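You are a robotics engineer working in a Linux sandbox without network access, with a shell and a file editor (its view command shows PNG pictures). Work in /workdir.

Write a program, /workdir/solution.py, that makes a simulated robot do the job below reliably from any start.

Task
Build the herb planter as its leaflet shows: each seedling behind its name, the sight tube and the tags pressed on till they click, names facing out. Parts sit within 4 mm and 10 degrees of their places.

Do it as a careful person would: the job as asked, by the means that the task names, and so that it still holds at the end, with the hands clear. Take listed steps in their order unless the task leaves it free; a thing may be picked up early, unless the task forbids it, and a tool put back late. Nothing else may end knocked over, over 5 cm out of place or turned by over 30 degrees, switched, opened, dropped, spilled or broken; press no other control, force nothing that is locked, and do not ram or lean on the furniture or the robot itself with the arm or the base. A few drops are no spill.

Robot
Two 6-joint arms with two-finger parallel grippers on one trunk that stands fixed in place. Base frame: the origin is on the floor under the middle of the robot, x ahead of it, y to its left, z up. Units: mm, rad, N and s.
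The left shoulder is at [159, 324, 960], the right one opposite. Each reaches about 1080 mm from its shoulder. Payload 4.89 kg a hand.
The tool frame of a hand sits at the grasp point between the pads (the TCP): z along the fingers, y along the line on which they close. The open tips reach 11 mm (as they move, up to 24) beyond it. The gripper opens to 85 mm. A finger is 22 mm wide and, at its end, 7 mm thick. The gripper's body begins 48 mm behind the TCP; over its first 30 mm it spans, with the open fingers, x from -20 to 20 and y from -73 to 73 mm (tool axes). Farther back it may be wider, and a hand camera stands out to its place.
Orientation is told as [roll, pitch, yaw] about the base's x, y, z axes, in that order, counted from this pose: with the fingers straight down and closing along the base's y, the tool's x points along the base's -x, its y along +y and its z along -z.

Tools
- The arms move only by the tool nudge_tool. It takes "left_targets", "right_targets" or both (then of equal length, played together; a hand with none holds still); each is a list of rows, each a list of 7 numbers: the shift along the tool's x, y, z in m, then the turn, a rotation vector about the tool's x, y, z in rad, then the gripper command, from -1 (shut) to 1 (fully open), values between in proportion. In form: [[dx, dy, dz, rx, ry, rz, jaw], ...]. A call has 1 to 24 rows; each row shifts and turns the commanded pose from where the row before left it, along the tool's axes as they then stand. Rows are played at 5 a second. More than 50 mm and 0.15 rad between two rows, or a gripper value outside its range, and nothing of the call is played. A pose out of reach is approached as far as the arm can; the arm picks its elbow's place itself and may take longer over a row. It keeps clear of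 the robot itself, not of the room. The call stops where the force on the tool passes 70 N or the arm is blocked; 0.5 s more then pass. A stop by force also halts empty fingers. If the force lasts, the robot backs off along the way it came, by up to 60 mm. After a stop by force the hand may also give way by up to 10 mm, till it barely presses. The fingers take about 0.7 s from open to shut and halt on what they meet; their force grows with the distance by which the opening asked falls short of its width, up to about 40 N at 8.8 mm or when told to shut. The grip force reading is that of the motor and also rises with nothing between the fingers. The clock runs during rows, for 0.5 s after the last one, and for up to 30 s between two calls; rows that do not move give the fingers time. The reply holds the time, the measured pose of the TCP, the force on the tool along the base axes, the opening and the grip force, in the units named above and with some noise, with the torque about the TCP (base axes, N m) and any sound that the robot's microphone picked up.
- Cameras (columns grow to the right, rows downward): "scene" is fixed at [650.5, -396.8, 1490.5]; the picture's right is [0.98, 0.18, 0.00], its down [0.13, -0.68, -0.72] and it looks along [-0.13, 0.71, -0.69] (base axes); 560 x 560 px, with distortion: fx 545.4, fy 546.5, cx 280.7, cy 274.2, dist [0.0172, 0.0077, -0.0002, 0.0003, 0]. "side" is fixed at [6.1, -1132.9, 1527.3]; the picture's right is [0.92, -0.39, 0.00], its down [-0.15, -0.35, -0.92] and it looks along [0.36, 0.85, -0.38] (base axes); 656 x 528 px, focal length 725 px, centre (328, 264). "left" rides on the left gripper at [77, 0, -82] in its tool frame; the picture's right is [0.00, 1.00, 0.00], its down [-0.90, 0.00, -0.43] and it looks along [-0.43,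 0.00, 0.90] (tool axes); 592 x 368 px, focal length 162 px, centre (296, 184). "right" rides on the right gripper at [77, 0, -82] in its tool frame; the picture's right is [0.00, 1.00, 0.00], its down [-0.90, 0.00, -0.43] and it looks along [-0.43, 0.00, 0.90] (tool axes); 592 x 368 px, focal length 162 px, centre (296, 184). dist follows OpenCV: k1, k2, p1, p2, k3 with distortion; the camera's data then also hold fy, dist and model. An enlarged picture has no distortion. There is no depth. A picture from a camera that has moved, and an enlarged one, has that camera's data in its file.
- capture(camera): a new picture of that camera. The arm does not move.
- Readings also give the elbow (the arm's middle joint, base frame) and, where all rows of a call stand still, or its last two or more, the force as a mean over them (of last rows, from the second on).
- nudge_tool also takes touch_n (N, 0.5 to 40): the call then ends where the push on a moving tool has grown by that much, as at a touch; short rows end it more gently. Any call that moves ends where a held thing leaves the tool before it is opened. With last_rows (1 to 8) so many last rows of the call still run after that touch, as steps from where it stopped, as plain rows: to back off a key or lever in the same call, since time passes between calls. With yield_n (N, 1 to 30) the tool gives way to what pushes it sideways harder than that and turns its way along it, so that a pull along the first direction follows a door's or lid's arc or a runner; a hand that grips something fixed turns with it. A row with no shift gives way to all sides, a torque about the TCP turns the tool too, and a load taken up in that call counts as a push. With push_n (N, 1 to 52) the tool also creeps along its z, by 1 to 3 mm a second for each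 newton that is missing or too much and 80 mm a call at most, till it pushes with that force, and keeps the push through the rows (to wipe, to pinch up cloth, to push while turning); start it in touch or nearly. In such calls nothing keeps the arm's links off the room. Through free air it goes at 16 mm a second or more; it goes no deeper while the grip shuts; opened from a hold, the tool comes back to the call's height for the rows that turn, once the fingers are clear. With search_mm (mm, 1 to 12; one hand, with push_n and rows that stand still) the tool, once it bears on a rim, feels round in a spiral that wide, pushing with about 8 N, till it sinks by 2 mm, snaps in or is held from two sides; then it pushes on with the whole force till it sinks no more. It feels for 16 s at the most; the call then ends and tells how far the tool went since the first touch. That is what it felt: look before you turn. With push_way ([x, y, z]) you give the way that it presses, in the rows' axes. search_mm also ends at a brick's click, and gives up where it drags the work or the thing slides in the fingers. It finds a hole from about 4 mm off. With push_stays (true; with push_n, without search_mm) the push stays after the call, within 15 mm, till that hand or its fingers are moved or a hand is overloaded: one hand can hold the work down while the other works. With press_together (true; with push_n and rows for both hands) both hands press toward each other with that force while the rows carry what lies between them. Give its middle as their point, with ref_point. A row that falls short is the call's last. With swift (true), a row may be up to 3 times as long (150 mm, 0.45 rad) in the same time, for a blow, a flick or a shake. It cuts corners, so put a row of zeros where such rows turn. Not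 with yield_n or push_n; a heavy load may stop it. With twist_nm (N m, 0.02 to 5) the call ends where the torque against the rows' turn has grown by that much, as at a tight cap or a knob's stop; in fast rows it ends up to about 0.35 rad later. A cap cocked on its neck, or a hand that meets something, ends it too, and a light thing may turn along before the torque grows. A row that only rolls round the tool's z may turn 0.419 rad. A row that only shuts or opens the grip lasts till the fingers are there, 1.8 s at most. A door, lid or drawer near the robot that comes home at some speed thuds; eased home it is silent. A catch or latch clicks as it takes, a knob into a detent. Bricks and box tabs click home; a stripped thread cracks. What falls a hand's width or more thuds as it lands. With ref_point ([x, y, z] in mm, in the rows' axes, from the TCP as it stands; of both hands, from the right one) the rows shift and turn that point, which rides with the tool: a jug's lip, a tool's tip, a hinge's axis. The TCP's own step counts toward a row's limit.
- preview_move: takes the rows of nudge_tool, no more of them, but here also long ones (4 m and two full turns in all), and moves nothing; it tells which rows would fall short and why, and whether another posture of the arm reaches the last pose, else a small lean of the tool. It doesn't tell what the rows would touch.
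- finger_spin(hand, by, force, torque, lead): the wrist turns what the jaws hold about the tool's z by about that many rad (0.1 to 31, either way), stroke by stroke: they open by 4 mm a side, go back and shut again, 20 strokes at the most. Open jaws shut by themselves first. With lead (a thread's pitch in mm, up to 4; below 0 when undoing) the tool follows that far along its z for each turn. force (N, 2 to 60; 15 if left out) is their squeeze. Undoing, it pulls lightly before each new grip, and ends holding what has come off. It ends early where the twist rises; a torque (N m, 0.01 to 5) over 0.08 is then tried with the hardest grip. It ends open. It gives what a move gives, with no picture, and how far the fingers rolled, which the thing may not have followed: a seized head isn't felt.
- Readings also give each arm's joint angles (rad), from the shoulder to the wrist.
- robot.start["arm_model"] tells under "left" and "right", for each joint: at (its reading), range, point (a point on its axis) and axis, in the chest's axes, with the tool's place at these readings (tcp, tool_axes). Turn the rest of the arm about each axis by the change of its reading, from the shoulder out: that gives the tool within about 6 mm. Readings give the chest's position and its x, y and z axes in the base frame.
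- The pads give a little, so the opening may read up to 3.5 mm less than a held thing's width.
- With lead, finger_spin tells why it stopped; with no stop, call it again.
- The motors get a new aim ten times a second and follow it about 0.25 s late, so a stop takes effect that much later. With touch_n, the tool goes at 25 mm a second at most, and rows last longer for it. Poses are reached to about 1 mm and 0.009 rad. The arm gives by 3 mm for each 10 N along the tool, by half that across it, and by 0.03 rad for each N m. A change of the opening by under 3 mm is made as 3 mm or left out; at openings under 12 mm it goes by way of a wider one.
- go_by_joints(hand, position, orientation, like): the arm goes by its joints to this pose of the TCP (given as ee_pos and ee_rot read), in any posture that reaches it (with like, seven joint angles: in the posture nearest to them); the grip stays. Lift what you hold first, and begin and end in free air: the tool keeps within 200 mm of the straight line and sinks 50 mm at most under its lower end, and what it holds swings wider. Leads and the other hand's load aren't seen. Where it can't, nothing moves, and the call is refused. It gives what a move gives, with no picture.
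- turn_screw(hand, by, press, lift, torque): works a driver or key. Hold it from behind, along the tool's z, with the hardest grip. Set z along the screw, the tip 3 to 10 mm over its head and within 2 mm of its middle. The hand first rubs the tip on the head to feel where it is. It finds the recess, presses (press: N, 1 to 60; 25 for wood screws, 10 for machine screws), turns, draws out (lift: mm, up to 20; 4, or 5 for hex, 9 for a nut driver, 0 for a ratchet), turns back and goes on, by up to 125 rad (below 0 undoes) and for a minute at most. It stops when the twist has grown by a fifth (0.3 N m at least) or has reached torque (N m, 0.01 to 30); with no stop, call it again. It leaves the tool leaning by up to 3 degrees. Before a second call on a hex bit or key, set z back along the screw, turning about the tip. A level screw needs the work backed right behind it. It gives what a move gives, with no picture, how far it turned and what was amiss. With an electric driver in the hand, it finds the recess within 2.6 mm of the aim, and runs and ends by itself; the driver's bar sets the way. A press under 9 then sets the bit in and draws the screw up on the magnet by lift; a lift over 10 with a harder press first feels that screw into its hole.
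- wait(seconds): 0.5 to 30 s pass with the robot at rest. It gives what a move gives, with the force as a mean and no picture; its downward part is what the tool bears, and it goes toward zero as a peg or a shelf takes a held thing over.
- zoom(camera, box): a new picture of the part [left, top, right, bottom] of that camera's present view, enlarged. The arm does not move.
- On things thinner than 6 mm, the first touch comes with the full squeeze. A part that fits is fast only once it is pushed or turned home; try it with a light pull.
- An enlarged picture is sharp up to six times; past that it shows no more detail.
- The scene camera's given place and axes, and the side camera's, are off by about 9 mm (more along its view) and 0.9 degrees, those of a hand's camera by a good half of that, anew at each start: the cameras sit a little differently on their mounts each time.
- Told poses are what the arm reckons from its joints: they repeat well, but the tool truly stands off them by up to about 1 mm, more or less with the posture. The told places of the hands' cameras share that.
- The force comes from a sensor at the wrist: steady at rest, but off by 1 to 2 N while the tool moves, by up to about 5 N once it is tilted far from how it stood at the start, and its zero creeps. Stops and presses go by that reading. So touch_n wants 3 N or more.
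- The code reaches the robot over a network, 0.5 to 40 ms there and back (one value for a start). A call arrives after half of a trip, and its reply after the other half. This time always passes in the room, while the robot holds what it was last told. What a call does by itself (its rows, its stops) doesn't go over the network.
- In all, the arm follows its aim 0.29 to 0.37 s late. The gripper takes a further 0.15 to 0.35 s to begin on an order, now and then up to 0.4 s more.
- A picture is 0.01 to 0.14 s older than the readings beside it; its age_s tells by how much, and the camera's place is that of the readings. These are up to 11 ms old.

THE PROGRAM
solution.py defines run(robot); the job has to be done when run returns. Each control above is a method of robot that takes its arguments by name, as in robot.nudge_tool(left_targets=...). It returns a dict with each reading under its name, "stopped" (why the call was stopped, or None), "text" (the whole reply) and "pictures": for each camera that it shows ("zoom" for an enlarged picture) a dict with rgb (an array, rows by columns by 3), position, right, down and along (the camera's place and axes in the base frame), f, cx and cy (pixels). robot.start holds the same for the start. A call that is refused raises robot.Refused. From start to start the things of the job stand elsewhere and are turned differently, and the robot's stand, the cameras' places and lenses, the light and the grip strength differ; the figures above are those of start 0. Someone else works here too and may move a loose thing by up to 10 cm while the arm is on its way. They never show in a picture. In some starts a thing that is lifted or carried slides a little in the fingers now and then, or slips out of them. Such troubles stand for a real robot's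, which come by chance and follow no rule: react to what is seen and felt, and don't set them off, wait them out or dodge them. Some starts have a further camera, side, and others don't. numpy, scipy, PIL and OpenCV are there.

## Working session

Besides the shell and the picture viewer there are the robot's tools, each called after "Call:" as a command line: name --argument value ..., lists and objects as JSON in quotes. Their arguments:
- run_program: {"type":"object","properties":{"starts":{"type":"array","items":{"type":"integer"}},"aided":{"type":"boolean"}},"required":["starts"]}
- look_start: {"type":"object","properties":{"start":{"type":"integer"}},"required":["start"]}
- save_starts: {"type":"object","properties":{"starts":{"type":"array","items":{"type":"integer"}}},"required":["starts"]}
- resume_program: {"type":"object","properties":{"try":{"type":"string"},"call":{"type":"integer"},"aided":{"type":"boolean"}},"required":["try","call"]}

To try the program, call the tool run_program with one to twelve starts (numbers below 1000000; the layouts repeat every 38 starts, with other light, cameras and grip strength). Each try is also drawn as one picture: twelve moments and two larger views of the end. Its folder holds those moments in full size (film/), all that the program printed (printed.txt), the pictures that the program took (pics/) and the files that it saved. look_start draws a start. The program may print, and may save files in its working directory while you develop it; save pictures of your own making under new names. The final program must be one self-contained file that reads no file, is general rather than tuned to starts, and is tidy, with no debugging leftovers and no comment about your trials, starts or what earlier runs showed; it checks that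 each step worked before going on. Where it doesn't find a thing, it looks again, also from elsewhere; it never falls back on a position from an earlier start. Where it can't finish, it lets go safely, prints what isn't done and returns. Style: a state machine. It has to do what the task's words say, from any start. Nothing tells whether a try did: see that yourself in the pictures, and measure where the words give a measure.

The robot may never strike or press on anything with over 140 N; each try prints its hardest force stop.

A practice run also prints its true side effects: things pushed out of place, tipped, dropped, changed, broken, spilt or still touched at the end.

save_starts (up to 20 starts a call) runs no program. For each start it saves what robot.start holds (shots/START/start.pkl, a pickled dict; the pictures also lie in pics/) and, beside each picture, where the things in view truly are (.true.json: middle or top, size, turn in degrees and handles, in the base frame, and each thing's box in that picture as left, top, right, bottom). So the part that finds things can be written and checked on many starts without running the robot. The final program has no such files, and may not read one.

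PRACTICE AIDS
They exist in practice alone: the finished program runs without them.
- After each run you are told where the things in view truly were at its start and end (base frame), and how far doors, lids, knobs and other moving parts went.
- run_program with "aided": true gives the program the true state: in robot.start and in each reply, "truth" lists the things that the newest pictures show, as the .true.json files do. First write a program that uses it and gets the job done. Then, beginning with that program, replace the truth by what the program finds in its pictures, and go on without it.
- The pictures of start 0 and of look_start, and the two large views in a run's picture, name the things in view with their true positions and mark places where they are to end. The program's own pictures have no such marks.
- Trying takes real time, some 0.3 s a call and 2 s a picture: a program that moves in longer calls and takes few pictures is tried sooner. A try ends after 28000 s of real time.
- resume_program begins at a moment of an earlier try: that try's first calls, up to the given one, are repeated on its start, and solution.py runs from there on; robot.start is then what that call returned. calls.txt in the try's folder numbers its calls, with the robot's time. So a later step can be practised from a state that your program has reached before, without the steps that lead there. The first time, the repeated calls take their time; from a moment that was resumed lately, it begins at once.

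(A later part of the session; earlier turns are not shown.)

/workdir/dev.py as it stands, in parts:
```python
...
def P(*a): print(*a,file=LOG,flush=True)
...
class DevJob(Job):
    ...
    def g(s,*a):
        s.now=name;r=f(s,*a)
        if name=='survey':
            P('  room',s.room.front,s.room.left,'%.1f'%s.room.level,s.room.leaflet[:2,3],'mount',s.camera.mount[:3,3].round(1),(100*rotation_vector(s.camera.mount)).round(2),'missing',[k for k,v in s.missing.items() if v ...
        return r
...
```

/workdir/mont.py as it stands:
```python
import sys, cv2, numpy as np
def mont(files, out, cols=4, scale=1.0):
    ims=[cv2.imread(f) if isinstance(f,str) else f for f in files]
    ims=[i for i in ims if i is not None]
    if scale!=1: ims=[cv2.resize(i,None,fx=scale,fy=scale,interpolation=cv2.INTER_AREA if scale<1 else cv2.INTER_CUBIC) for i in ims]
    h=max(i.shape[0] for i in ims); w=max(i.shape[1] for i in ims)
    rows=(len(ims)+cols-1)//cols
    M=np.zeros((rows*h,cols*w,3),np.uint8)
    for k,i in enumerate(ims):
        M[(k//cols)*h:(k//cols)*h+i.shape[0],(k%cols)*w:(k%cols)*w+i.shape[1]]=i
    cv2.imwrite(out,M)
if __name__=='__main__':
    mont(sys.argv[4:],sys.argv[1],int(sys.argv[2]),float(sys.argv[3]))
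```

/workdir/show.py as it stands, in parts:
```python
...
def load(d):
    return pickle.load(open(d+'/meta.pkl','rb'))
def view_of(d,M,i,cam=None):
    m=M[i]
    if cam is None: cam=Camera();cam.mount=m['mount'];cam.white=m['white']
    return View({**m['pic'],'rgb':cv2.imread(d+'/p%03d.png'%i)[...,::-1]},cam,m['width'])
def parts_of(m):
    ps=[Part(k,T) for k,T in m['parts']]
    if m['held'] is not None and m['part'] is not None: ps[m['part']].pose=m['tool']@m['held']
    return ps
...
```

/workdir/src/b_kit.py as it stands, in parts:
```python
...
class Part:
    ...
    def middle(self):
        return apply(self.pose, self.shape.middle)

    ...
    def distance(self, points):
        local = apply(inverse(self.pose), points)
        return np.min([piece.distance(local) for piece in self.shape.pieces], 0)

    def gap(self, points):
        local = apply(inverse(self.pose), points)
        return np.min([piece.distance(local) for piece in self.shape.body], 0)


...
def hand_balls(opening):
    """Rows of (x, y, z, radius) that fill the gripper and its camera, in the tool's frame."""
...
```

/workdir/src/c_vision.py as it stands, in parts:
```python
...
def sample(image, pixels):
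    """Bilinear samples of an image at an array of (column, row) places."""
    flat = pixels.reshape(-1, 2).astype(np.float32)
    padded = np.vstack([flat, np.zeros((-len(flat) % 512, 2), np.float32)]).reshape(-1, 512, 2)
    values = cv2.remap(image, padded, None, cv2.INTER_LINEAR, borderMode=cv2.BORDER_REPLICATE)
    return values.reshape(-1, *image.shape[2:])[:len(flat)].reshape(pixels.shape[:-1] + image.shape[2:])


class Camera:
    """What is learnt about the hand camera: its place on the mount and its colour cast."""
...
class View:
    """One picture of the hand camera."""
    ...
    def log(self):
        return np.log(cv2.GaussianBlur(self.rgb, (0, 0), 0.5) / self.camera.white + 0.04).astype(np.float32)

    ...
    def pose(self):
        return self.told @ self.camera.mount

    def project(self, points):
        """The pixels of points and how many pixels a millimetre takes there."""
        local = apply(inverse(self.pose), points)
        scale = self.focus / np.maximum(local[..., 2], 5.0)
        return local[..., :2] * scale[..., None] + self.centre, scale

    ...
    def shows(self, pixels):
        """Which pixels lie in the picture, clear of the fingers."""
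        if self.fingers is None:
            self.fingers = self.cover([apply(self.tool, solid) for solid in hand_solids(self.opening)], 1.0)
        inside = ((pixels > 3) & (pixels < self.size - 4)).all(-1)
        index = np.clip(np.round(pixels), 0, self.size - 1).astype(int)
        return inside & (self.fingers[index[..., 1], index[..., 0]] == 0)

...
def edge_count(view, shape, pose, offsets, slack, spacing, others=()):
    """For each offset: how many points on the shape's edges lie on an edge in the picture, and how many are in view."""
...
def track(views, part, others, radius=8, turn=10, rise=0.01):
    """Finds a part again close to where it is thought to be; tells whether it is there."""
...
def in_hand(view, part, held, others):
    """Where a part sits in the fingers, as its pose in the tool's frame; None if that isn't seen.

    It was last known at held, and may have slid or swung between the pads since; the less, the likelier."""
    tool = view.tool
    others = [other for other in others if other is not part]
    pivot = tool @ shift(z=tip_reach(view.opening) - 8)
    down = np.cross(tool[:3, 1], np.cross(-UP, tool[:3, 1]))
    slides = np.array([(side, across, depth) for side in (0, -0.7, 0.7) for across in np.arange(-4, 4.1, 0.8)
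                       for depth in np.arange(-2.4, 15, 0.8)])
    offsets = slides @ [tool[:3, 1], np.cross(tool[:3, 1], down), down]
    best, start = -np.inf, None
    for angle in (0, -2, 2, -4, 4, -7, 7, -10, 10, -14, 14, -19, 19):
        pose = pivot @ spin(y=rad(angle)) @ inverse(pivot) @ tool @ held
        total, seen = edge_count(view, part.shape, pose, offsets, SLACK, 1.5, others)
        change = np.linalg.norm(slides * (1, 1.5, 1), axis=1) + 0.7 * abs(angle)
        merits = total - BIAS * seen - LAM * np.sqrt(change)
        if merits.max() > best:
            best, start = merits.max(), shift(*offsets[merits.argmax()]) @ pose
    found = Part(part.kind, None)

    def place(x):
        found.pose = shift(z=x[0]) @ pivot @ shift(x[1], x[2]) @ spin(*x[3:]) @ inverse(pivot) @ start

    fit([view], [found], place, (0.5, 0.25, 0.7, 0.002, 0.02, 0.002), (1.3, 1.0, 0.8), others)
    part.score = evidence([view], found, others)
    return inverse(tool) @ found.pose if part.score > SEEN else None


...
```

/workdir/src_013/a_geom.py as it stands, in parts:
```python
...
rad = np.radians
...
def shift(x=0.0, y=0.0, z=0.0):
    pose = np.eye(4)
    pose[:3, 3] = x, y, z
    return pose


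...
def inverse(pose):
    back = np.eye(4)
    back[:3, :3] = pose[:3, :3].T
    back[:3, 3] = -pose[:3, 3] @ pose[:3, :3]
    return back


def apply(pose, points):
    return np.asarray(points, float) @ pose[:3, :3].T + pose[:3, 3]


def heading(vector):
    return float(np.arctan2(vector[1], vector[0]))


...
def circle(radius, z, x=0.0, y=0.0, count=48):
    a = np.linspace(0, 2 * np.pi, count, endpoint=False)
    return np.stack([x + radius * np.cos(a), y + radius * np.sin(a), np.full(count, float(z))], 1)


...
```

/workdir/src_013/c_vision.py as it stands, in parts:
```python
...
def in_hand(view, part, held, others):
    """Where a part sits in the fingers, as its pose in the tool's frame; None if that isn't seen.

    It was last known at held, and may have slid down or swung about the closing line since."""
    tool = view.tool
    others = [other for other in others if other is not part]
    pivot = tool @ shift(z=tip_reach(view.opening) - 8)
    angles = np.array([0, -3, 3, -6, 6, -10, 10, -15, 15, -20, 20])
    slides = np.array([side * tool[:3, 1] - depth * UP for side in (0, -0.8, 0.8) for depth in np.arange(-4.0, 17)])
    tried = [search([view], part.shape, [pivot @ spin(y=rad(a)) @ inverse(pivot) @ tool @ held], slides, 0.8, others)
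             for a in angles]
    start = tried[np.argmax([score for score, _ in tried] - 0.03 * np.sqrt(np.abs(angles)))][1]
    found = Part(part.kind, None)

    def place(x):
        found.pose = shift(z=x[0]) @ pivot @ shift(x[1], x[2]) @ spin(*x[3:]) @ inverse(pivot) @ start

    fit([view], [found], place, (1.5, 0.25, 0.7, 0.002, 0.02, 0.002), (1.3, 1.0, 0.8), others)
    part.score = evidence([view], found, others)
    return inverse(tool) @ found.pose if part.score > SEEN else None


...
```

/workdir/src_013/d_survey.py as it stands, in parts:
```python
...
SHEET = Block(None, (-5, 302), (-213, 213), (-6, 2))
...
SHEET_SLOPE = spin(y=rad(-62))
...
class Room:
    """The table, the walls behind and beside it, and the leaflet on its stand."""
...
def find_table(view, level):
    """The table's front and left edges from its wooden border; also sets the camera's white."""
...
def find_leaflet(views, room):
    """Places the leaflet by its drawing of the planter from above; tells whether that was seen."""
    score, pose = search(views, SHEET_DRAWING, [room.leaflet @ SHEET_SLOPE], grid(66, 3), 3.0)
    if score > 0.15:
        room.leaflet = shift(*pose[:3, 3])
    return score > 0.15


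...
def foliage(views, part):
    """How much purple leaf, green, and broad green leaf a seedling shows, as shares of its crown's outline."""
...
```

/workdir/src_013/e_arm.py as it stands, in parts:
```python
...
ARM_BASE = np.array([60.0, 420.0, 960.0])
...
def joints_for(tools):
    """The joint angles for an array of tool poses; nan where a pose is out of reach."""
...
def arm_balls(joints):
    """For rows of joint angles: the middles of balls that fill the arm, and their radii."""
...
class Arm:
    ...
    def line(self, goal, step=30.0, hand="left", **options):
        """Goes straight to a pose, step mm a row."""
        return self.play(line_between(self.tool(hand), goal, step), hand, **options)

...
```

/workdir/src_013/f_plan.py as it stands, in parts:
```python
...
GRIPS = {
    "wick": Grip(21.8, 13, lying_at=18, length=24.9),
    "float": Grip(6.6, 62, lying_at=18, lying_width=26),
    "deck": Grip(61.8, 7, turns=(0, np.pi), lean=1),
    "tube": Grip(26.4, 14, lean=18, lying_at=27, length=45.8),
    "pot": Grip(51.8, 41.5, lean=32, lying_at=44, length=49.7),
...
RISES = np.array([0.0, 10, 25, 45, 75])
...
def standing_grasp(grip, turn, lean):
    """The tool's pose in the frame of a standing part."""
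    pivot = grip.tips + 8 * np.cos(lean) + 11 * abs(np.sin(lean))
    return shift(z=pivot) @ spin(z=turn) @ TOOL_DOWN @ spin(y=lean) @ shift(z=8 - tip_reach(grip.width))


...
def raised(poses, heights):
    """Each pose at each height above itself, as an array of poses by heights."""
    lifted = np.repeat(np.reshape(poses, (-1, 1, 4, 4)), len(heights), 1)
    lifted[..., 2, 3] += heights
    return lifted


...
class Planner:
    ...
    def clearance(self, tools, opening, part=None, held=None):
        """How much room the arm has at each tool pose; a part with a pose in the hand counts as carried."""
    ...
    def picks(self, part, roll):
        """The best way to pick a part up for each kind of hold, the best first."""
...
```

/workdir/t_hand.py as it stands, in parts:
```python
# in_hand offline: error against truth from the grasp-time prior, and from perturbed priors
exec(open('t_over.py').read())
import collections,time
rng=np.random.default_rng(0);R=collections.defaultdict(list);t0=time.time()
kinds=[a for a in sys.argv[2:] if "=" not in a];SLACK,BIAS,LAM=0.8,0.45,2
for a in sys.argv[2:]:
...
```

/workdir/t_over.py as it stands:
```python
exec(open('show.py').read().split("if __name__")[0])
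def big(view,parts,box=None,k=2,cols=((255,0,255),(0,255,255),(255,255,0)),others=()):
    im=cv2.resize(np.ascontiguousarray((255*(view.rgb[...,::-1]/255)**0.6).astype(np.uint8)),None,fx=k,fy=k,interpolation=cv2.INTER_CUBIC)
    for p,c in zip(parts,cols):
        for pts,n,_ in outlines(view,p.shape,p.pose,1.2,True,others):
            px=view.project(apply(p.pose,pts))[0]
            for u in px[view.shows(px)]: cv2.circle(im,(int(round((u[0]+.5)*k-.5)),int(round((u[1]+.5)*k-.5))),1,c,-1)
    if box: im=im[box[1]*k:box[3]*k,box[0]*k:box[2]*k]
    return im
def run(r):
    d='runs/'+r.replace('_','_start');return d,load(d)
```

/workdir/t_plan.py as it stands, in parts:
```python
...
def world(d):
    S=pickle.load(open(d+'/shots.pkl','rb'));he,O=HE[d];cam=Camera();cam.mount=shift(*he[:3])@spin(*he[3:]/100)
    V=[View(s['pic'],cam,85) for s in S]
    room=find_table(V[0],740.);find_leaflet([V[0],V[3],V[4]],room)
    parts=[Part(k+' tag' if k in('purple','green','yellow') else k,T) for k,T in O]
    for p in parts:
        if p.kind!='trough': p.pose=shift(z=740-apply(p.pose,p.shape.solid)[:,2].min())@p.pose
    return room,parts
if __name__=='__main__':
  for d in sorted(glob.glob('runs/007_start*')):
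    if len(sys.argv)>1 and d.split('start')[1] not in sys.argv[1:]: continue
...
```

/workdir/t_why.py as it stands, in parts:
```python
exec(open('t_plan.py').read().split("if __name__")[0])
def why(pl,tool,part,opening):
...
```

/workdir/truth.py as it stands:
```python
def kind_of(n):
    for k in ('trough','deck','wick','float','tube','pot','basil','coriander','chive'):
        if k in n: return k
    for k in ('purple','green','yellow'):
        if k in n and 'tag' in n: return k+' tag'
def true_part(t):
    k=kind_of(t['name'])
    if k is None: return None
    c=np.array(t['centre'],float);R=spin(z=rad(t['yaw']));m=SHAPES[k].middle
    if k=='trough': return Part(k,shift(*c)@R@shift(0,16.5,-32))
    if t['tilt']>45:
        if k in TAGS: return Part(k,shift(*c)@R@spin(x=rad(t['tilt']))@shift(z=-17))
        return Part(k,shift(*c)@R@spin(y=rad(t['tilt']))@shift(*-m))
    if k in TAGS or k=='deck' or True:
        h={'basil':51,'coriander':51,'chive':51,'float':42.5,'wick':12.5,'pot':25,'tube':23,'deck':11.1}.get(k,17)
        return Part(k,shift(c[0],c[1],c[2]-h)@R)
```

```bash
cd /workdir && python3 - <<'E'
s=open('src/c_vision.py').read()
s=s.replace("    best, start = -np.inf, None\n    for angle in (0, -2","    expected = max(edge_count(view, part.shape, tool @ held, np.zeros((1, 3)), SLACK, 1.5, others)[1][0], 25)\n    best, start = -np.inf, None\n    for angle in (0, -2")
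s=s.replace("merits = total - BIAS * seen - LAM * np.sqrt(change)","merits = total / np.maximum(seen, 0.9 * expected) - LAM * np.sqrt(change)")
s=s.replace("place, (0.5, 0.25, 0.7, 0.002, 0.02, 0.002), (1.3, 1.0, 0.8)","place, (ZS, 0.25, 0.7, 0.002, 0.02, 0.002), REACH")
open('src/c_vision.py','w').write(s)
E
sed -i 's/SLACK,BIAS,LAM=0.8,0.45,2/SLACK,ZS,LAM,REACH=0.5,1.5,0.05,(1.3,1.0,0.8)/' t_hand.py
t(){ python3 t_hand.py 013 float basil tube "$@" | grep -v "^pert" | sed 's/ prior.*//' > "/tmp/o_$*"; }
t LAM=0.05 & t LAM=0.035; wait; t LAM=0.05 ZS=0.7 "REACH=(0.8,0.6,0.5)" & t LAM=0.035 SLACK=0.35 "REACH=(0.8,0.6,0.5)"; wait; tail -n 20 /tmp/o_*; rm /tmp/o_*
```

```text
==> /tmp/o_LAM=0.035 <==
NOM 013_start1 50 tube lying [ 0.3 -0.3 -2.4 -1.2]
NOM 013_start6 45 tube lying [-1.6 -0.6 -2.4 -2.7]
float 16 median [0.8 0.8 0.  0.5 1.6 0.  0.9] max [1.2 1.2 1.  1.6 3.7 2.2 1. ] minscore 0.55
tube 20 median [0.7 0.6 0.3 0.7 0.3 0.4 0.9] max [1.4 1.8 1.  2.6 2.4 1.  1. ] minscore 0.79
basil 12 median [0.7 0.2 0.5 1.  2.5 0.5 0.9] max [1.8 0.7 1.2 2.1 8.9 4.7 1. ] minscore 0.76
tube lying 12 median [0.9 0.4 0.5 1.1 1.4 1.3 0.8] max [1.7 2.4 2.7 3.6 2.7 5.8 1. ] minscore 0.73
33.32545876502991

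==> /tmp/o_LAM=0.035 SLACK=0.35 REACH=(0.8,0.6,0.5) <==
NOM 013_start1 50 tube lying [ 0.4  0.4 -2.3 -1.2]
NOM 013_start1 82 basil [ 0.5 -2.5 -1.8  1.4]
NOM 013_start4 61 tube lying [-0.7 -0.4  1.9 -5. ]
NOM 013_start6 45 tube lying [-1.6 -0.6 -2.4 -2.8]
NOM 013_start6 72 basil [ 0.3  0.5  2.  -1. ]
float 16 median [0.9 0.8 0.  0.7 1.6 0.  0.9] max [1.6 1.3 1.  1.6 3.8 2.2 1. ] minscore 0.55
tube 20 median [0.7 0.7 0.4 0.9 0.5 0.6 0.9] max [1.5 1.8 1.  2.6 2.4 1.  1. ] minscore 0.80
basil 12 median [0.7 0.4 0.5 1.  1.4 0.8 0.9] max [2.6 2.  1.4 2.9 7.3 4.7 1. ] minscore 0.76
tube lying 12 median [0.8 0.4 0.5 0.7 1.1 1.  0.8] max [1.8 2.4 5.  4.7 3.9 5.9 1. ] minscore 0.73
33.50677466392517

==> /tmp/o_LAM=0.05 <==
NOM 013_start1 50 tube lying [ 0.3 -0.3 -2.4 -1.2]
NOM 013_start6 45 tube lying [-1.6 -0.6 -2.4 -2.7]
float 16 median [0.8 0.8 0.  0.8 1.6 0.  0.9] max [1.8 1.2 1.  1.6 4.  2.2 1. ] minscore 0.55
tube 20 median [0.7 0.5 0.3 0.6 0.5 0.4 0.9] max [1.4 1.8 1.  2.6 2.4 1.  1. ] minscore 0.79
basil 12 median [0.7 0.3 0.  1.3 2.7 1.  0.9] max [1.5 0.7 1.  2.1 8.9 4.7 1. ] minscore 0.76
tube lying 12 median [0.9 0.4 0.5 1.3 1.2 1.  0.8] max [1.7 2.4 2.7 3.6 4.1 6.  1. ] minscore 0.73
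32.81391954421997

==> /tmp/o_LAM=0.05 ZS=0.7 REACH=(0.8,0.6,0.5) <==
NOM 013_start1 50 tube lying [ 0.3 -0.4 -2.4 -1.2]
NOM 013_start6 45 tube lying [-1.6 -0.6 -2.3 -2.8]
float 16 median [0.8 0.8 0.  0.8 1.6 0.  0.9] max [1.8 1.3 1.  1.6 4.1 2.2 1. ] minscore 0.55
tube 20 median [0.7 0.6 0.3 0.6 0.7 0.6 0.9] max [1.5 1.9 1.  2.6 2.7 1.  1. ] minscore 0.79
basil 12 median [0.7 0.5 0.  1.3 2.8 0.8 0.9] max [1.5 0.7 1.  2.1 9.  4.7 1. ] minscore 0.76
tube lying 12 median [0.9 0.4 0.5 1.3 1.2 1.  0.8] max [1.7 2.4 2.8 3.6 4.5 5.7 1. ] minscore 0.73
33.92153763771057
```

```bash
cd /workdir && python3 - <<'E'
s=open('src/c_vision.py').read()
s=s.replace("SLACK, 1.5","0.5, 1.5").replace("LAM *","0.045 *").replace("(ZS, 0.25","(1.5, 0.25").replace("0.002), REACH","0.002), (1.3, 1.0, 0.8)")
open('src/c_vision.py','w').write(s)
E
cat > /tmp/t.py <<'E'
exec(open('t_over.py').read())
ims=[]
for d in sorted(glob.glob('runs/013*')):
    M=load(d)
    for i,m in enumerate(M):
        if m['state']=='release' and m['parts'][m['part']][0]=='basil':
            ps=parts_of(m);p=ps[m['part']];v=view_of(d,M,i);o=[q for q in ps if q is not p]
            pot=min([q for q in o if q.kind=='pot'],key=lambda q:np.linalg.norm(q.middle-p.middle));ok=track([v],pot,ps,3,3,3)
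            p.pose=pot.pose@shift(z=4)
            t,s=edge_count(v,p.shape,p.pose,np.array([(0,0,z) for z in range(-4,13)]),0.6,1.5,o)
            print(d[5:],ok,'%.2f'%pot.score,(pot.pose[2,3]-740).round(1),(100*t/s).round().astype(int),s[4],foliage([v],p).round(2))
            ims.append(big(v,[p],(150,30,450,368),1,others=o))
mont(ims,'v/a.png',6,.85)
E
python3 /tmp/t.py
```

```text
013_start0 True 0.91 32.4 [72 66 74 95 98 83 62 47 33 21 10  8  7 12 16 22 17] 16.0 [0.73 0.   0.  ]
013_start1 True 0.88 33.3 [91 82 71 69 92 99 99 90 48 34 31 36 35 37 37 30 27] 20.0 [0.69 0.   0.  ]
013_start31 True 0.83 32.9 [97 98 90 58 46 41 32 21 12  7  9 12 14 18 24 33 36] 20.0 [0.72 0.   0.  ]
013_start6 True 0.83 33.1 [ 84  74  57  71  98 100  99  80  37  32  30  22  19  17  15  20  22] 20.0 [0.7 0.  0. ]
013_start7 True 0.88 32.6 [ 61  82 100 100 100  94  39  51  51  40  27  24  24  22  16  16  15] 14.0 [0.76 0.   0.  ]
013_start9 True 0.86 33.5 [ 83  58  48  80  99 100  92  47  34  27  22   7   2   9  13  11  10] 16.0 [0.76 0.   0.  ]
```

View /workdir/v/a.png

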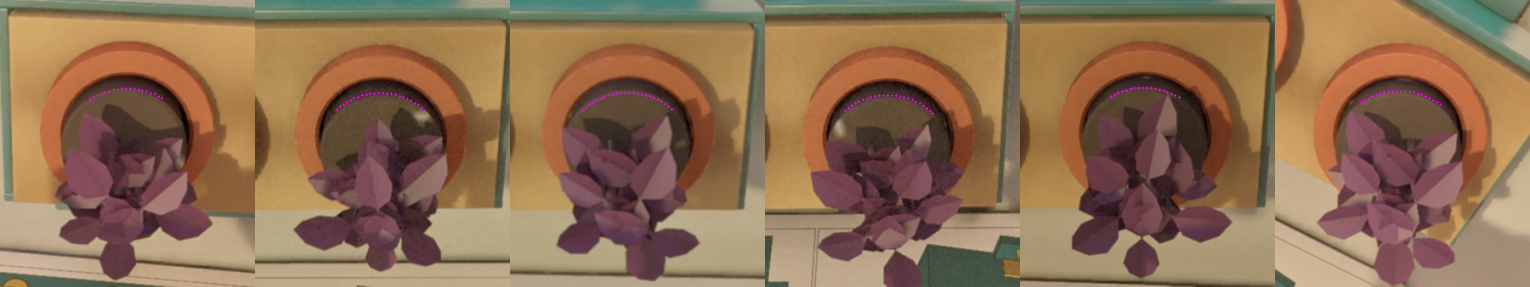

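```bash
cd /workdir && cat > t_clut.py <<'E'
exec(open('t_over.py').read())
def scene(r,i=None):
    d,M=run(r);m=M[len(M)-1 if i is None else i]
    room=Room(*m['room'][:3]);room.leaflet=m['room'][3]
    return d,M,m,room
def why(pl,tool,part,opening):
    q=joints_for(tool)
    if not np.isfinite(q).all(): return 'IK'
    b=hand_balls(round(opening));pts=apply(tool,b[:,:3]);m,r=arm_balls(q);m=m[0];out={}
    for nm,P,R in(('hand',pts,b[:,3]),('arm',m,r+4)):
        loc=apply(inverse(pl.room.leaflet),P)
        out[nm+'wall']=(pl.room.left+12-P[:,1]-R).min();out[nm+'sheet']=(SHEET.distance(apply(inverse(SHEET_SLOPE),loc))-R).min()
        out[nm+'mount']=(np.hypot(np.maximum(P[:,0]-215,0),np.maximum(P[:,2]-810,0))-R).min();out[nm+'table']=(P[:,2]-740-1.2*R).min()+3
        out[nm+'room']=(pl.room.distance(P)-R).min()
        for p in pl.parts:
            if p is not part: out[nm+p.kind]=min(out.get(nm+p.kind,99),(p.gap(P)-R).min())
    out['own']=np.linalg.norm(m[15:,:2]-ARM_BASE[:2],axis=1).min()-215
    return ' '.join('%s%.0f'%kv for kv in out.items() if kv[1]<2)
E
cat > /tmp/t.py <<'E'
exec(open('t_clut.py').read())
d,M,m,room=scene('013_8');ps=parts_of(m);pl=Planner(room,ps);p=[q for q in ps if q.kind=='pot' and q.middle[0]>800][0]
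print(p.middle,room.left,room.leaflet[:3,3]);g=GRIPS['pot']
W=[(t,l,p.pose@standing_grasp(g,t,l)) for t in np.arange(48)*np.pi/24 for l in rad(np.arange(-60,61,4))]
c=pl.clearance(np.array([w[2] for w in W]),g.width+7,p)
for i in np.argsort(-c)[:10]: print('%.1f'%c[i],np.degrees(heading(W[i][2][:3,2])).round(),np.degrees(W[i][1]).round(),why(pl,W[i][2],p,g.width+7),pl.clearance(raised(W[i][2],RISES),g.width+7,p).round(1),np.degrees(joints_for(W[i][2])).round())
print(len(pl.picks(p,0)))
E
python3 /tmp/t.py; python3 show.py 013_8 0 6 cols=2 scale=1.3
```

```text
[829.75674867 574.67935808 765.90560732] 634.0 [796.         295.         741.05559913]
3.3 82.0 -28.0  [[ 3.3  4.4  1.7  1.9 11.4]] [[-13.  50.  76. 136. 116.  67.]]
3.3 82.0 28.0  [[ 3.3  4.4  1.7  1.9 11.4]] [[ -13.   50.   76.  136.  116. -113.]]
1.2 30.0 -60.0 armwall1 armroom1 [[1.2 1.2 1.2 1.2 1.2]] [[-18.  56. 100. 215. 101.   6.]]
0.7 82.0 -32.0 handsheet1 handroom1 [[ 0.7  2.2 -3.5 -3.5  7.8]] [[-12.  51.  76. 139. 120.  68.]]
0.7 82.0 32.0 handsheet1 handroom1 [[ 0.7  2.2 -3.5 -3.5  7.8]] [[ -12.   51.   76.  139.  120. -112.]]
0.3 90.0 -24.0 armwall0 armroom0 [[0.3 0.3 0.3 0.3 0.3]] [[-14.  51.  72. 129. 113.  75.]]
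0.3 90.0 24.0 armwall0 armroom0 [[0.3 0.3 0.3 0.3 0.3]] [[ -14.   51.   72.  129.  113. -105.]]
-0.1 82.0 -24.0 armwall-0 armroom-0 [[-0.1 -0.1 -0.1 -0.1 -0.1]] [[-14.  50.  75. 134. 112.  67.]]
-0.1 82.0 24.0 armwall-0 armroom-0 [[-0.1 -0.1 -0.1 -0.1 -0.1]] [[ -14.   50.   75.  134.  112. -113.]]
-0.9 97.0 24.0 handsheet-1 handroom-1 armwall-1 armroom-1 [[-0.9 -0.9 -0.9 -0.9 -0.9]] [[-14.  52.  68. 123. 114. -97.]]
0
```

View /workdir/v/a.png

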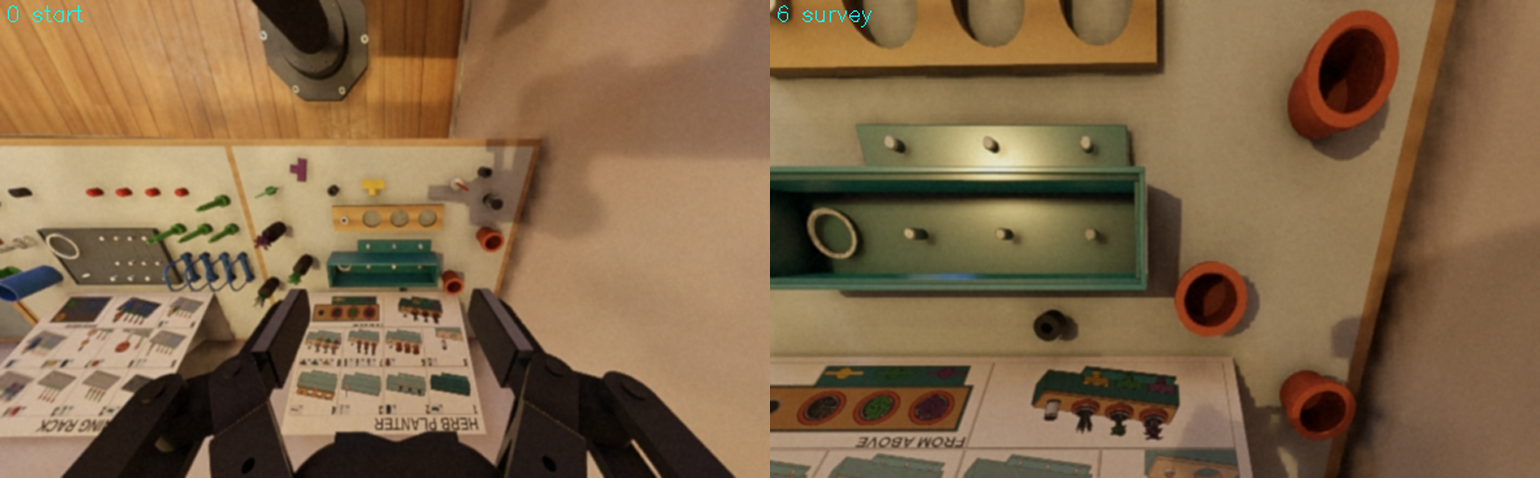

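```bash
cd /workdir && python3 - <<'E'
import pickle,numpy as np
s=pickle.load(open('shots/2/start.pkl','rb'))
m=s['arm_model']
for side in('left','right'):
    a=m[side]
    print(side,{k:v for k,v in a.items() if k!='joints'} if isinstance(a,dict) else '')
    for j in (a['joints'] if isinstance(a,dict) and 'joints' in a else []): print('  ',j)
print(s['left_joint angles'],s['left_ee_pos'],s['left_ee_rot'])
E
```

```text
left {'at': [-0.76341, -0.38694, 0.0, 1.99997, 1.61268, 1.57115, -0.76358], 'range': [[-2.96706, 2.96706], [-1.65806, 1.95477], [0.0, 0.0], [0.03491, 2.86234], [-1.15192, 4.76475], [-2.96706, 2.96706], [-3.05433, 3.05433]], 'point': [[60.0, 420.0, 0.0], [155.4, 320.3, 0.0], [155.4, 320.3, 0.0], [-51.0, 304.1, 393.6], [231.9, 574.8, 377.1], [319.7, 483.1, 377.1], [391.9, 552.3, 277.0]], 'axis': [[0.0, 0.0, -1.0], [-0.6914, 0.7225, 0.0], [0.0, 0.0, 0.0], [-0.6914, 0.7225, 0.0], [0.6914, -0.7225, 0.0], [0.7225, 0.6914, -0.0002], [0.0004, -0.0001, 1.0]], 'slides': [False, False, False, False, False, False, False], 'tcp': [391.9, 552.3, 135.0], 'tool_axes': [[-1.0, 0.0001, 0.0004], [0.0001, 1.0, 0.0001], [-0.0004, 0.0001, -1.0]]}
right {'at': [0.59586, 0.23597, 0.0, 1.4104, 1.64619, 1.56992, 0.59603], 'range': [[-2.96706, 2.96706], [-1.65806, 1.95477], [0.0, 0.0], [0.03491, 2.86234], [-1.15192, 4.76475], [-2.96706, 2.96706], [-3.05433, 3.05433]], 'point': [[60.0, -420.0, 0.0], [-17.4, -305.8, 0.0], [-17.4, -305.8, 0.0], [138.3, -358.5, 413.2], [461.8, -139.1, 383.7], [390.6, -34.0, 383.7], [473.3, 22.2, 283.7]], 'axis': [[0.0, 0.0, 1.0], [-0.5612, 0.8277, 0.0], [0.0, 0.0, 0.0], [-0.5612, 0.8277, 0.0], [0.5612, -0.8277, 0.0], [-0.8277, -0.5612, 0.0], [-0.0006, 0.0008, -1.0]], 'slides': [False, False, False, False, False, False, False], 'tcp': [473.2, 22.3,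 141.6], 'tool_axes': [[-1.0, 0.0001, 0.0006], [0.0001, 1.0, 0.0008], [-0.0006, 0.0008, -1.0]]}
[-0.763, -0.387, 0.0, 2.0, 1.613, 1.571, -0.764] [391.9, 552.3, 1095.0] [0.0, 0.0, 0.0]
```

View /workdir/start0/pics/000_side.png

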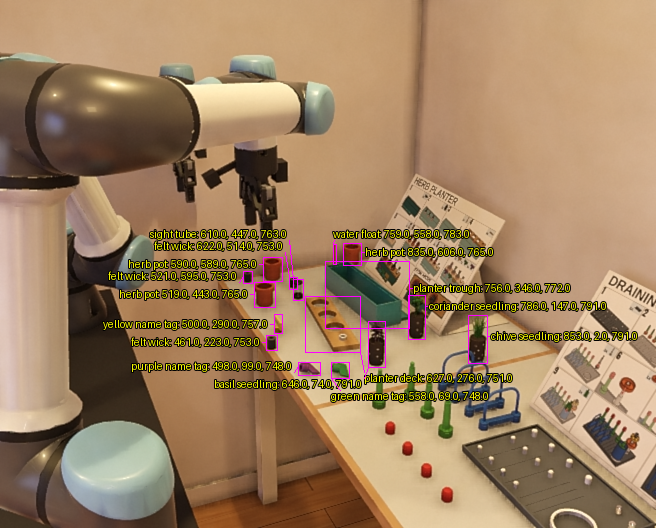

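```bash
cd /workdir && cat > t_world.py <<'E'
import json
exec(open('t_clut.py').read())
def things(n):
    T={}
    for f in glob.glob('shots/%d/pics/*.true.json'%n):
        J=json.load(open(f))
        for t in J if isinstance(J,list) else J['things']: T[(t['name'],tuple(np.round(t['centre'])))]=t
    return list(T.values())
if __name__=='__main__':
  for n in range(38):
    S=pickle.load(open('shots/%d/start.pkl'%n,'rb'));o=[]
    for c in('left','right'):
        r=find_table(View(S['pictures'][c],Camera(),85),740.);o.append(r and (r.front,r.left))
    L=things(n);print(n,o,[(t['name'][:9],t['centre'][:2]) for t in L if not kind_of(t['name'])][:3])
E
python3 -W ignore t_world.py; python3 - <<'E'
import json
J=json.load(open('/workdir/shots/2/pics/000_scene.true.json'));print(str(J)[:700])
E
```

```text
0 [(np.float64(441.0), np.float64(636.0)), (np.float64(445.0), np.float64(642.0))] []
1 [(np.float64(385.0), np.float64(634.0)), (np.float64(395.0), np.float64(634.0))] []
2 [(np.float64(339.0), np.float64(684.0)), (np.float64(351.0), np.float64(678.0))] []
3 [(np.float64(341.0), np.float64(630.0)), (np.float64(347.0), np.float64(644.0))] []
4 [(np.float64(345.0), np.float64(730.0)), None] []
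5 [(np.float64(339.0), np.float64(676.0)), (np.float64(333.0), np.float64(678.0))] []
6 [(np.float64(451.0), np.float64(678.0)), (np.float64(443.0), np.float64(682.0))] []
7 [(np.float64(387.0), np.float64(634.0)), (np.float64(393.0), np.float64(644.0))] []
8 [(np.float64(401.0), np.float64(638.0)), (np.float64(395.0), np.float64(632.0))] []
9 [(np.float64(329.0), np.float64(682.0)), (np.float64(357.0), np.float64(650.0))] []
10 [(np.float64(439.0), np.float64(638.0)), (np.float64(451.0), np.float64(640.0))] []
11 [(np.float64(329.0), np.float64(734.0)), None] []
12 [(np.float64(341.0), np.float64(686.0)), (np.float64(353.0), np.float64(690.0))] []
13 [(np.float64(343.0), np.float64(684.0)), (np.float64(349.0), np.float64(680.0))] []
14 [(np.float64(393.0), np.float64(582.0)), (np.float64(399.0), np.float64(576.0))] []
15 [None, None] []
16 [(np.float64(333.0), np.float64(632.0)), (np.float64(343.0), np.float64(644.0))] []
17 [(np.float64(343.0), np.float64(632.0)), (np.float64(339.0), np.float64(626.0))] []
18 [(np.float64(439.0), np.float64(694.0)), (np.float64(445.0), np.float64(708.0))] []
19 [(np.float64(443.0), np.float64(686.0)), (np.float64(443.0), np.float64(678.0))] []
20 [(np.float64(329.0), np.float64(686.0)), (np.float64(335.0), np.float64(694.0))] []
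21 [(np.float64(283.0), np.float64(732.0)), None] []
22 [(np.float64(399.0), np.float64(728.0)), (np.float64(393.0), np.float64(762.0))] []
23 [(np.float64(439.0), np.float64(688.0)), (np.float64(443.0), np.float64(682.0))] []
24 [(np.float64(379.0), np.float64(628.0)), (np.float64(395.0), np.float64(638.0))] []
25 [(np.float64(385.0), np.float64(686.0)), (np.float64(399.0), np.float64(686.0))] []
26 [(np.float64(397.0), np.float64(742.0)), (np.float64(391.0), np.float64(730.0))] []
27 [(np.float64(293.0), np.float64(794.0)), None] []
28 [(np.float64(329.0), np.float64(726.0)), None] []
29 [(np.float64(327.0), np.float64(682.0)), (np.float64(353.0), np.float64(678.0))] []
30 [(np.float64(339.0), np.float64(732.0)), (np.float64(349.0), np.float64(716.0))] []
31 [(np.float64(445.0), np.float64(588.0)), (np.float64(453.0), np.float64(564.0))] []
32 [(np.float64(435.0), np.float64(734.0)), (np.float64(447.0), np.float64(738.0))] []
33 [(np.float64(391.0), np.float64(630.0)), (np.float64(393.0), np.float64(618.0))] []
34 [(np.float64(393.0), np.float64(580.0)), (np.float64(397.0), np.float64(592.0))] []
35 [(np.float64(345.0), np.float64(734.0)), (np.float64(351.0), np.float64(728.0))] []
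36 [(np.float64(327.0), np.float64(738.0)), (np.float64(355.0), np.float64(730.0))] []
37 [(np.float64(353.0), np.float64(638.0)), (np.float64(349.0), np.float64(622.0))] []
{'time_s': 0.0, 'things': [{'name': 'planter trough', 'centre': [665.0, 374.0, 772.0], 'size': [270.0, 103.0, 64.0], 'yaw': -88.0, 'tilt': 0, 'foot_top_z': [740.0, 804.0], 'box': [326, 194, 487, 356]}, {'name': 'planter deck', 'centre': [517.0, 331.0, 751.0], 'size': [262.0, 62.0, 23.0], 'yaw': -86.0, 'tilt': 0, 'foot_top_z': [740.0, 763.0], 'box': [267, 277, 405, 429]}, {'name': 'felt wick', 'centre': [412.0, 448.0, 753.0], 'size': [22.0, 22.0, 26.0], 'yaw': -104.0, 'tilt': 0, 'foot_top_z': [740.0, 765.0], 'box': [226, 309, 242, 330]}, {'name': 'herb pot', 'centre': [572.0, 623.0, 765.0], 'size': [52.0, 52.0, 51.0], 'yaw': -179.0, 'tilt': 0, 'foot_top_z': [740.0, 791.0], 'box': [251, 176, 2
```

```bash
cd /workdir && cat > t_world.py <<'E'
import json,os
exec(open('t_clut.py').read())
def things(n):
    T={}
    for f in glob.glob('shots/%d/pics/*.true.json'%n):
        for t in json.load(open(f))['things']: T[(t['name'],tuple(np.round(t['centre'])))]=t
    return list(T.values())
def rooms():
    R=pickle.load(open('rooms.pkl','rb')) if os.path.exists('rooms.pkl') else {}
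    if not R:
        exec(open('t_plan.py').read().split('if __name__')[0],globals())
        for n in range(38):
            S=pickle.load(open('shots/%d/start.pkl'%n,'rb'));V=[View(S['pictures'][c],Camera(),85) for c in('left','right')]
            r=find_table(V[0],740.);find_table(V[1],740.)
            if r:
                f,l=round((r.front-343)/50)*50+343,round((r.left-634)/50)*50+634;ok=find_leaflet(V,r)
                R[n]=(f,l,r.leaflet[0,3]+f-r.front,r.leaflet[1,3]+l-r.left,'est' if ok else 'guess')
        for d in glob.glob('runs/007_start*'):
            r,_=world(d);R[int(d.split('start')[1])]=(r.front,r.left,*r.leaflet[:2,3],'007')
    for d in sorted(glob.glob('runs/0[1-9]*_start*/log.txt')):
        for l in open(d):
            if l.startswith('  room'):
                w=l.replace('[',' ').replace(']',' ').split();n=int(d.split('start')[1].split('/')[0])%38
                R[n]=(float(w[1]),float(w[2]),float(w[4]),float(w[5]),'run');break
    pickle.dump(R,open('rooms.pkl','wb'));return R
def layout(n,R):
    f,l,x,y,_=R[n];room=Room(f,l,740.);room.leaflet=shift(x,y,740)
    parts=[true_part(t) for t in things(n) if kind_of(t['name'])]
    for p in parts: p.pose=shift(z=740-apply(p.pose,p.shape.solid)[:,2].min())@p.pose
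    return room,parts
if __name__=='__main__':
  R=rooms()
  for n in range(38):
    room,parts=layout(n,R);pl=Planner(room,parts);s=''
    for p in parts:
        a=p.middle[0]-room.leaflet[0,3]
        if a>-20: s+=' | %s behind %.0f side %.0f wall %.0f'%(p.kind,a,abs(p.middle[1]-room.leaflet[1,3])-210,room.left+16-p.middle[1])+('' if Planner(room,[q for q in parts if q.kind=='trough']).picks(p,0) else ' NONE')
    if s: print(n,R[n][4],s)
E
python3 -W ignore t_world.py
```

```text
0 run  | pot behind -2 side 59 wall 44 | chive behind 16 side 125 wall 648
1 run  | pot behind 14 side 81 wall 73
2 run  | pot behind 133 side 89 wall 74 NONE | chive behind 28 side 27 wall 610
4 run  | pot behind 37 side 13 wall 102 NONE | chive behind -14 side 132 wall 667
5 007  | pot behind 20 side 79 wall 102
8 run  | pot behind 33 side 69 wall 76 NONE
9 run  | pot behind 83 side 89 wall 101
10 007  | chive behind 17 side 90 wall 628Traceback (most recent call last):
  File "/workdir/t_world.py", line 37, in <module>
    if a>-20: s+=' | %s behind %.0f side %.0f wall %.0f'%(p.kind,a,abs(p.middle[1]-room.leaflet[1,3])-210,room.left+16-p.middle[1])+('' if Planner(room,[q for q in parts if q.kind=='trough']).picks(p,0) else ' NONE')
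                                                                                                                                           ~~~~~~~~~~~~~~~~~~~~~~~~~~~~~~~~~~~~~~~~~~~~~~~~~~~~~~~~~~^^^^^
  File "<string>", line 135, in picks
KeyError: 'trough'
```

```bash
cd /workdir && sed -i "s/if a>-20: s+=/if a>-20 and p.kind!='trough': s+=/" t_world.py && python3 -W ignore t_world.py | tail -n +9
```

```text
11 est  | coriander behind 5 side 18 wall 568 | chive behind 69 side 77 wall 627
12 est  | pot behind 48 side 100 wall 66 | pot behind 6 side -4 wall 170 | coriander behind -2 side -29 wall 557 | chive behind 35 side 38 wall 624
13 guess  | pot behind 13 side 11 wall 125 NONE
14 007  | pot behind 65 side 93 wall 85
15 007  | pot behind 55 side 66 wall 76 NONE
17 est  | pot behind 89 side 3 wall 70 NONE
19 est  | pot behind 96 side 62 wall 74 NONE
21 007  | pot behind 31 side 64 wall 81 | chive behind 1 side 62 wall 627
22 guess  | pot behind 6 side 51 wall 85
23 007  | wick behind 11 side 69 wall 76
25 guess  | chive behind -5 side 82 wall 638
26 guess  | pot behind 75 side 37 wall 99 NONE
28 est  | pot behind -1 side 36 wall 76 | chive behind 10 side 96 wall 628
29 est  | chive behind -3 side 144 wall 667 | float behind 35 side 37 wall 66
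30 est  | pot behind 0 side 174 wall 28 | pot behind 5 side 74 wall 128 | coriander behind 13 side -78 wall 544 | chive behind 7 side 44 wall 666 | float behind 30 side -109 wall 311 NONE
31 run  | chive behind -15 side 48 wall 586
32 guess  | wick behind 36 side 28 wall 108 NONE
33 guess  | pot behind 95 side 47 wall 89 NONE
34 guess  | pot behind 96 side 48 wall 88 NONE
35 est  | pot behind 119 side 75 wall 58 NONE
36 est  | pot behind 46 side 63 wall 76 NONE | chive behind 13 side 95 wall 654
```

```bash
cd /workdir && cat > /tmp/t.py <<'E'
exec(open('t_clut.py').read())
ims=[]
for r,i in(('013_4',6),('013_4',0),('012_2',6),('013_9',6)):
    d,M,m,room=scene(r);v=view_of(d,M,i,None);v.camera.mount=m['mount'];print(r,room.front,room.left,room.leaflet[:2,3])
    im=np.ascontiguousarray(v.rgb[...,::-1].astype(np.uint8))
    P=apply(room.leaflet@SHEET_SLOPE,[(0,-210,0),(0,210,0),(297,210,0),(297,-210,0)])
    L=np.vstack([np.linspace(P[k],P[(k+1)%4],80) for k in range(4)]);L=L[apply(inverse(v.pose),L)[:,2]>20]
    for u in v.project(L)[0]: cv2.circle(im,(int(u[0]),int(u[1])),1,(255,0,255),-1)
    ims.append(im)
mont(ims,'v/a.png',2,1.25)
E
python3 /tmp/t.py
```

```text
013_4 343.0 732.0 [710. 423.]
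013_4 343.0 732.0 [710. 423.]
012_2 343.0 684.0 [743. 327.]
013_9 343.0 682.0 [752. 298.]
```

View /workdir/v/a.png

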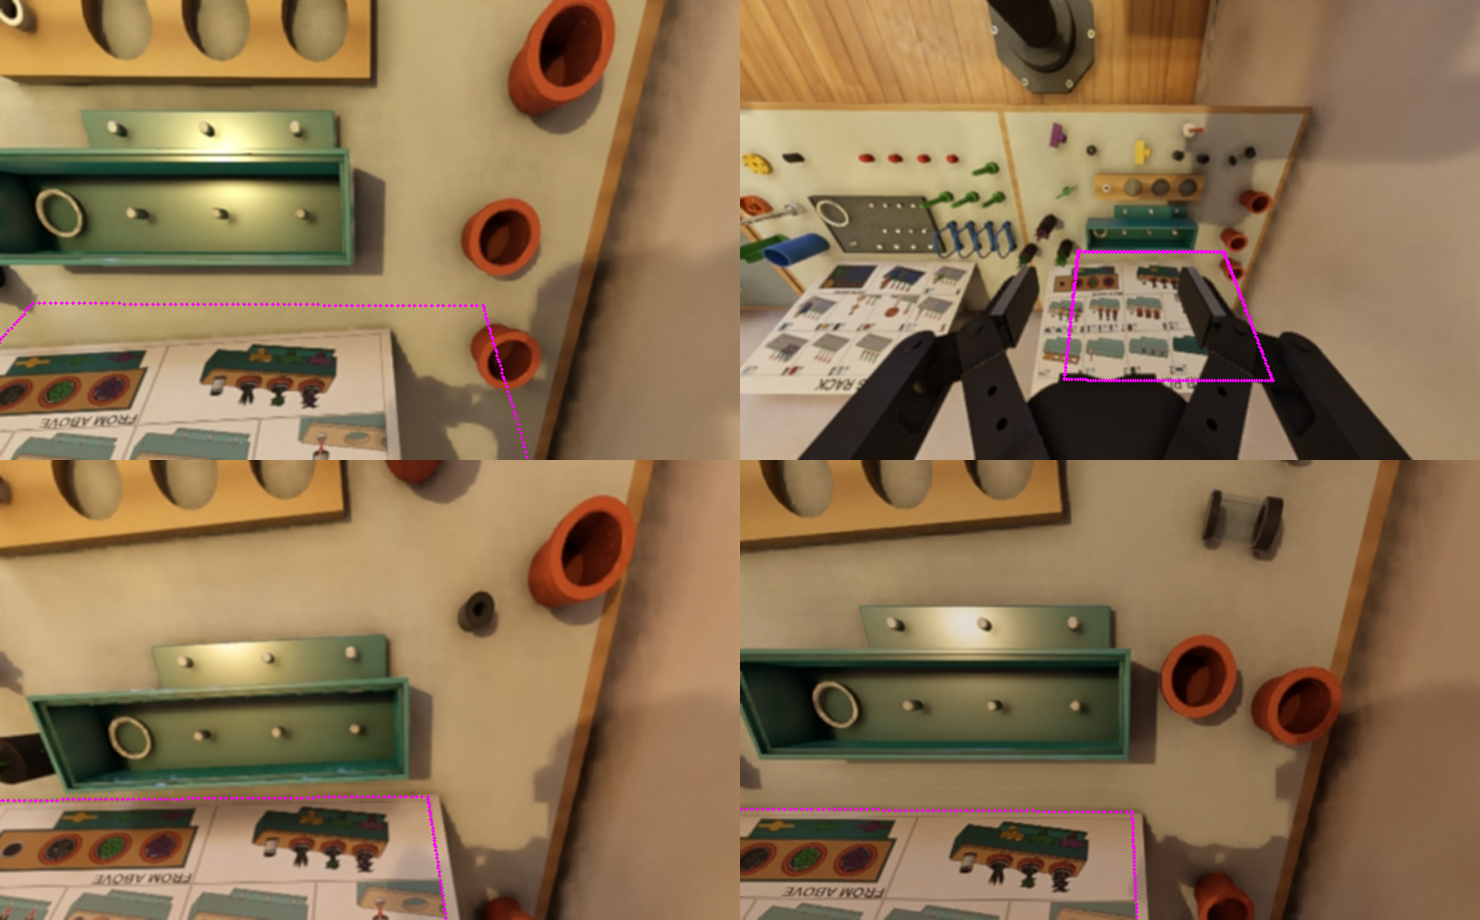

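```bash
cd /workdir && cat > t_leaf.py <<'E'
exec(open('t_clut.py').read())
def rect(v,T,k=1.5,a=(-30,320),w=250):
    A,Y=np.meshgrid(np.arange(a[1],a[0],-1/k),np.arange(w,-w,-1/k),indexing='ij')
    P=apply(T@SHEET_SLOPE,np.stack([A,Y,0*A],-1));px=v.project(P)[0]
    return np.ascontiguousarray((sample(v.rgb,px)*v.shows(px)[...,None])[...,::-1].astype(np.uint8))
E
cat > /tmp/t.py <<'E'
exec(open('t_leaf.py').read())
ims=[]
for r,i in(('013_9',0),('013_9',5),('013_9',11),('013_9',6)):
    d,M,m,room=scene(r);v=view_of(d,M,i,None);v.camera.mount=m['mount']
    im=rect(v,room.leaflet)
    for y in range(-200,201,50): cv2.line(im,(int((250-y)*1.5),505),(int((250-y)*1.5),525),(0,255,255));cv2.putText(im,str(y),(int((250-y)*1.5)+2,520),0,.4,(0,255,255))
    for a in range(0,301,50): cv2.line(im,(0,int((320-a)*1.5)),(30,int((320-a)*1.5)),(0,255,255));cv2.putText(im,str(a),(2,int((320-a)*1.5)-2),0,.4,(0,255,255))
    ims.append(im)
mont(ims,'v/a.png',2,1)
E
python3 /tmp/t.py
```

```text
(no output)
```

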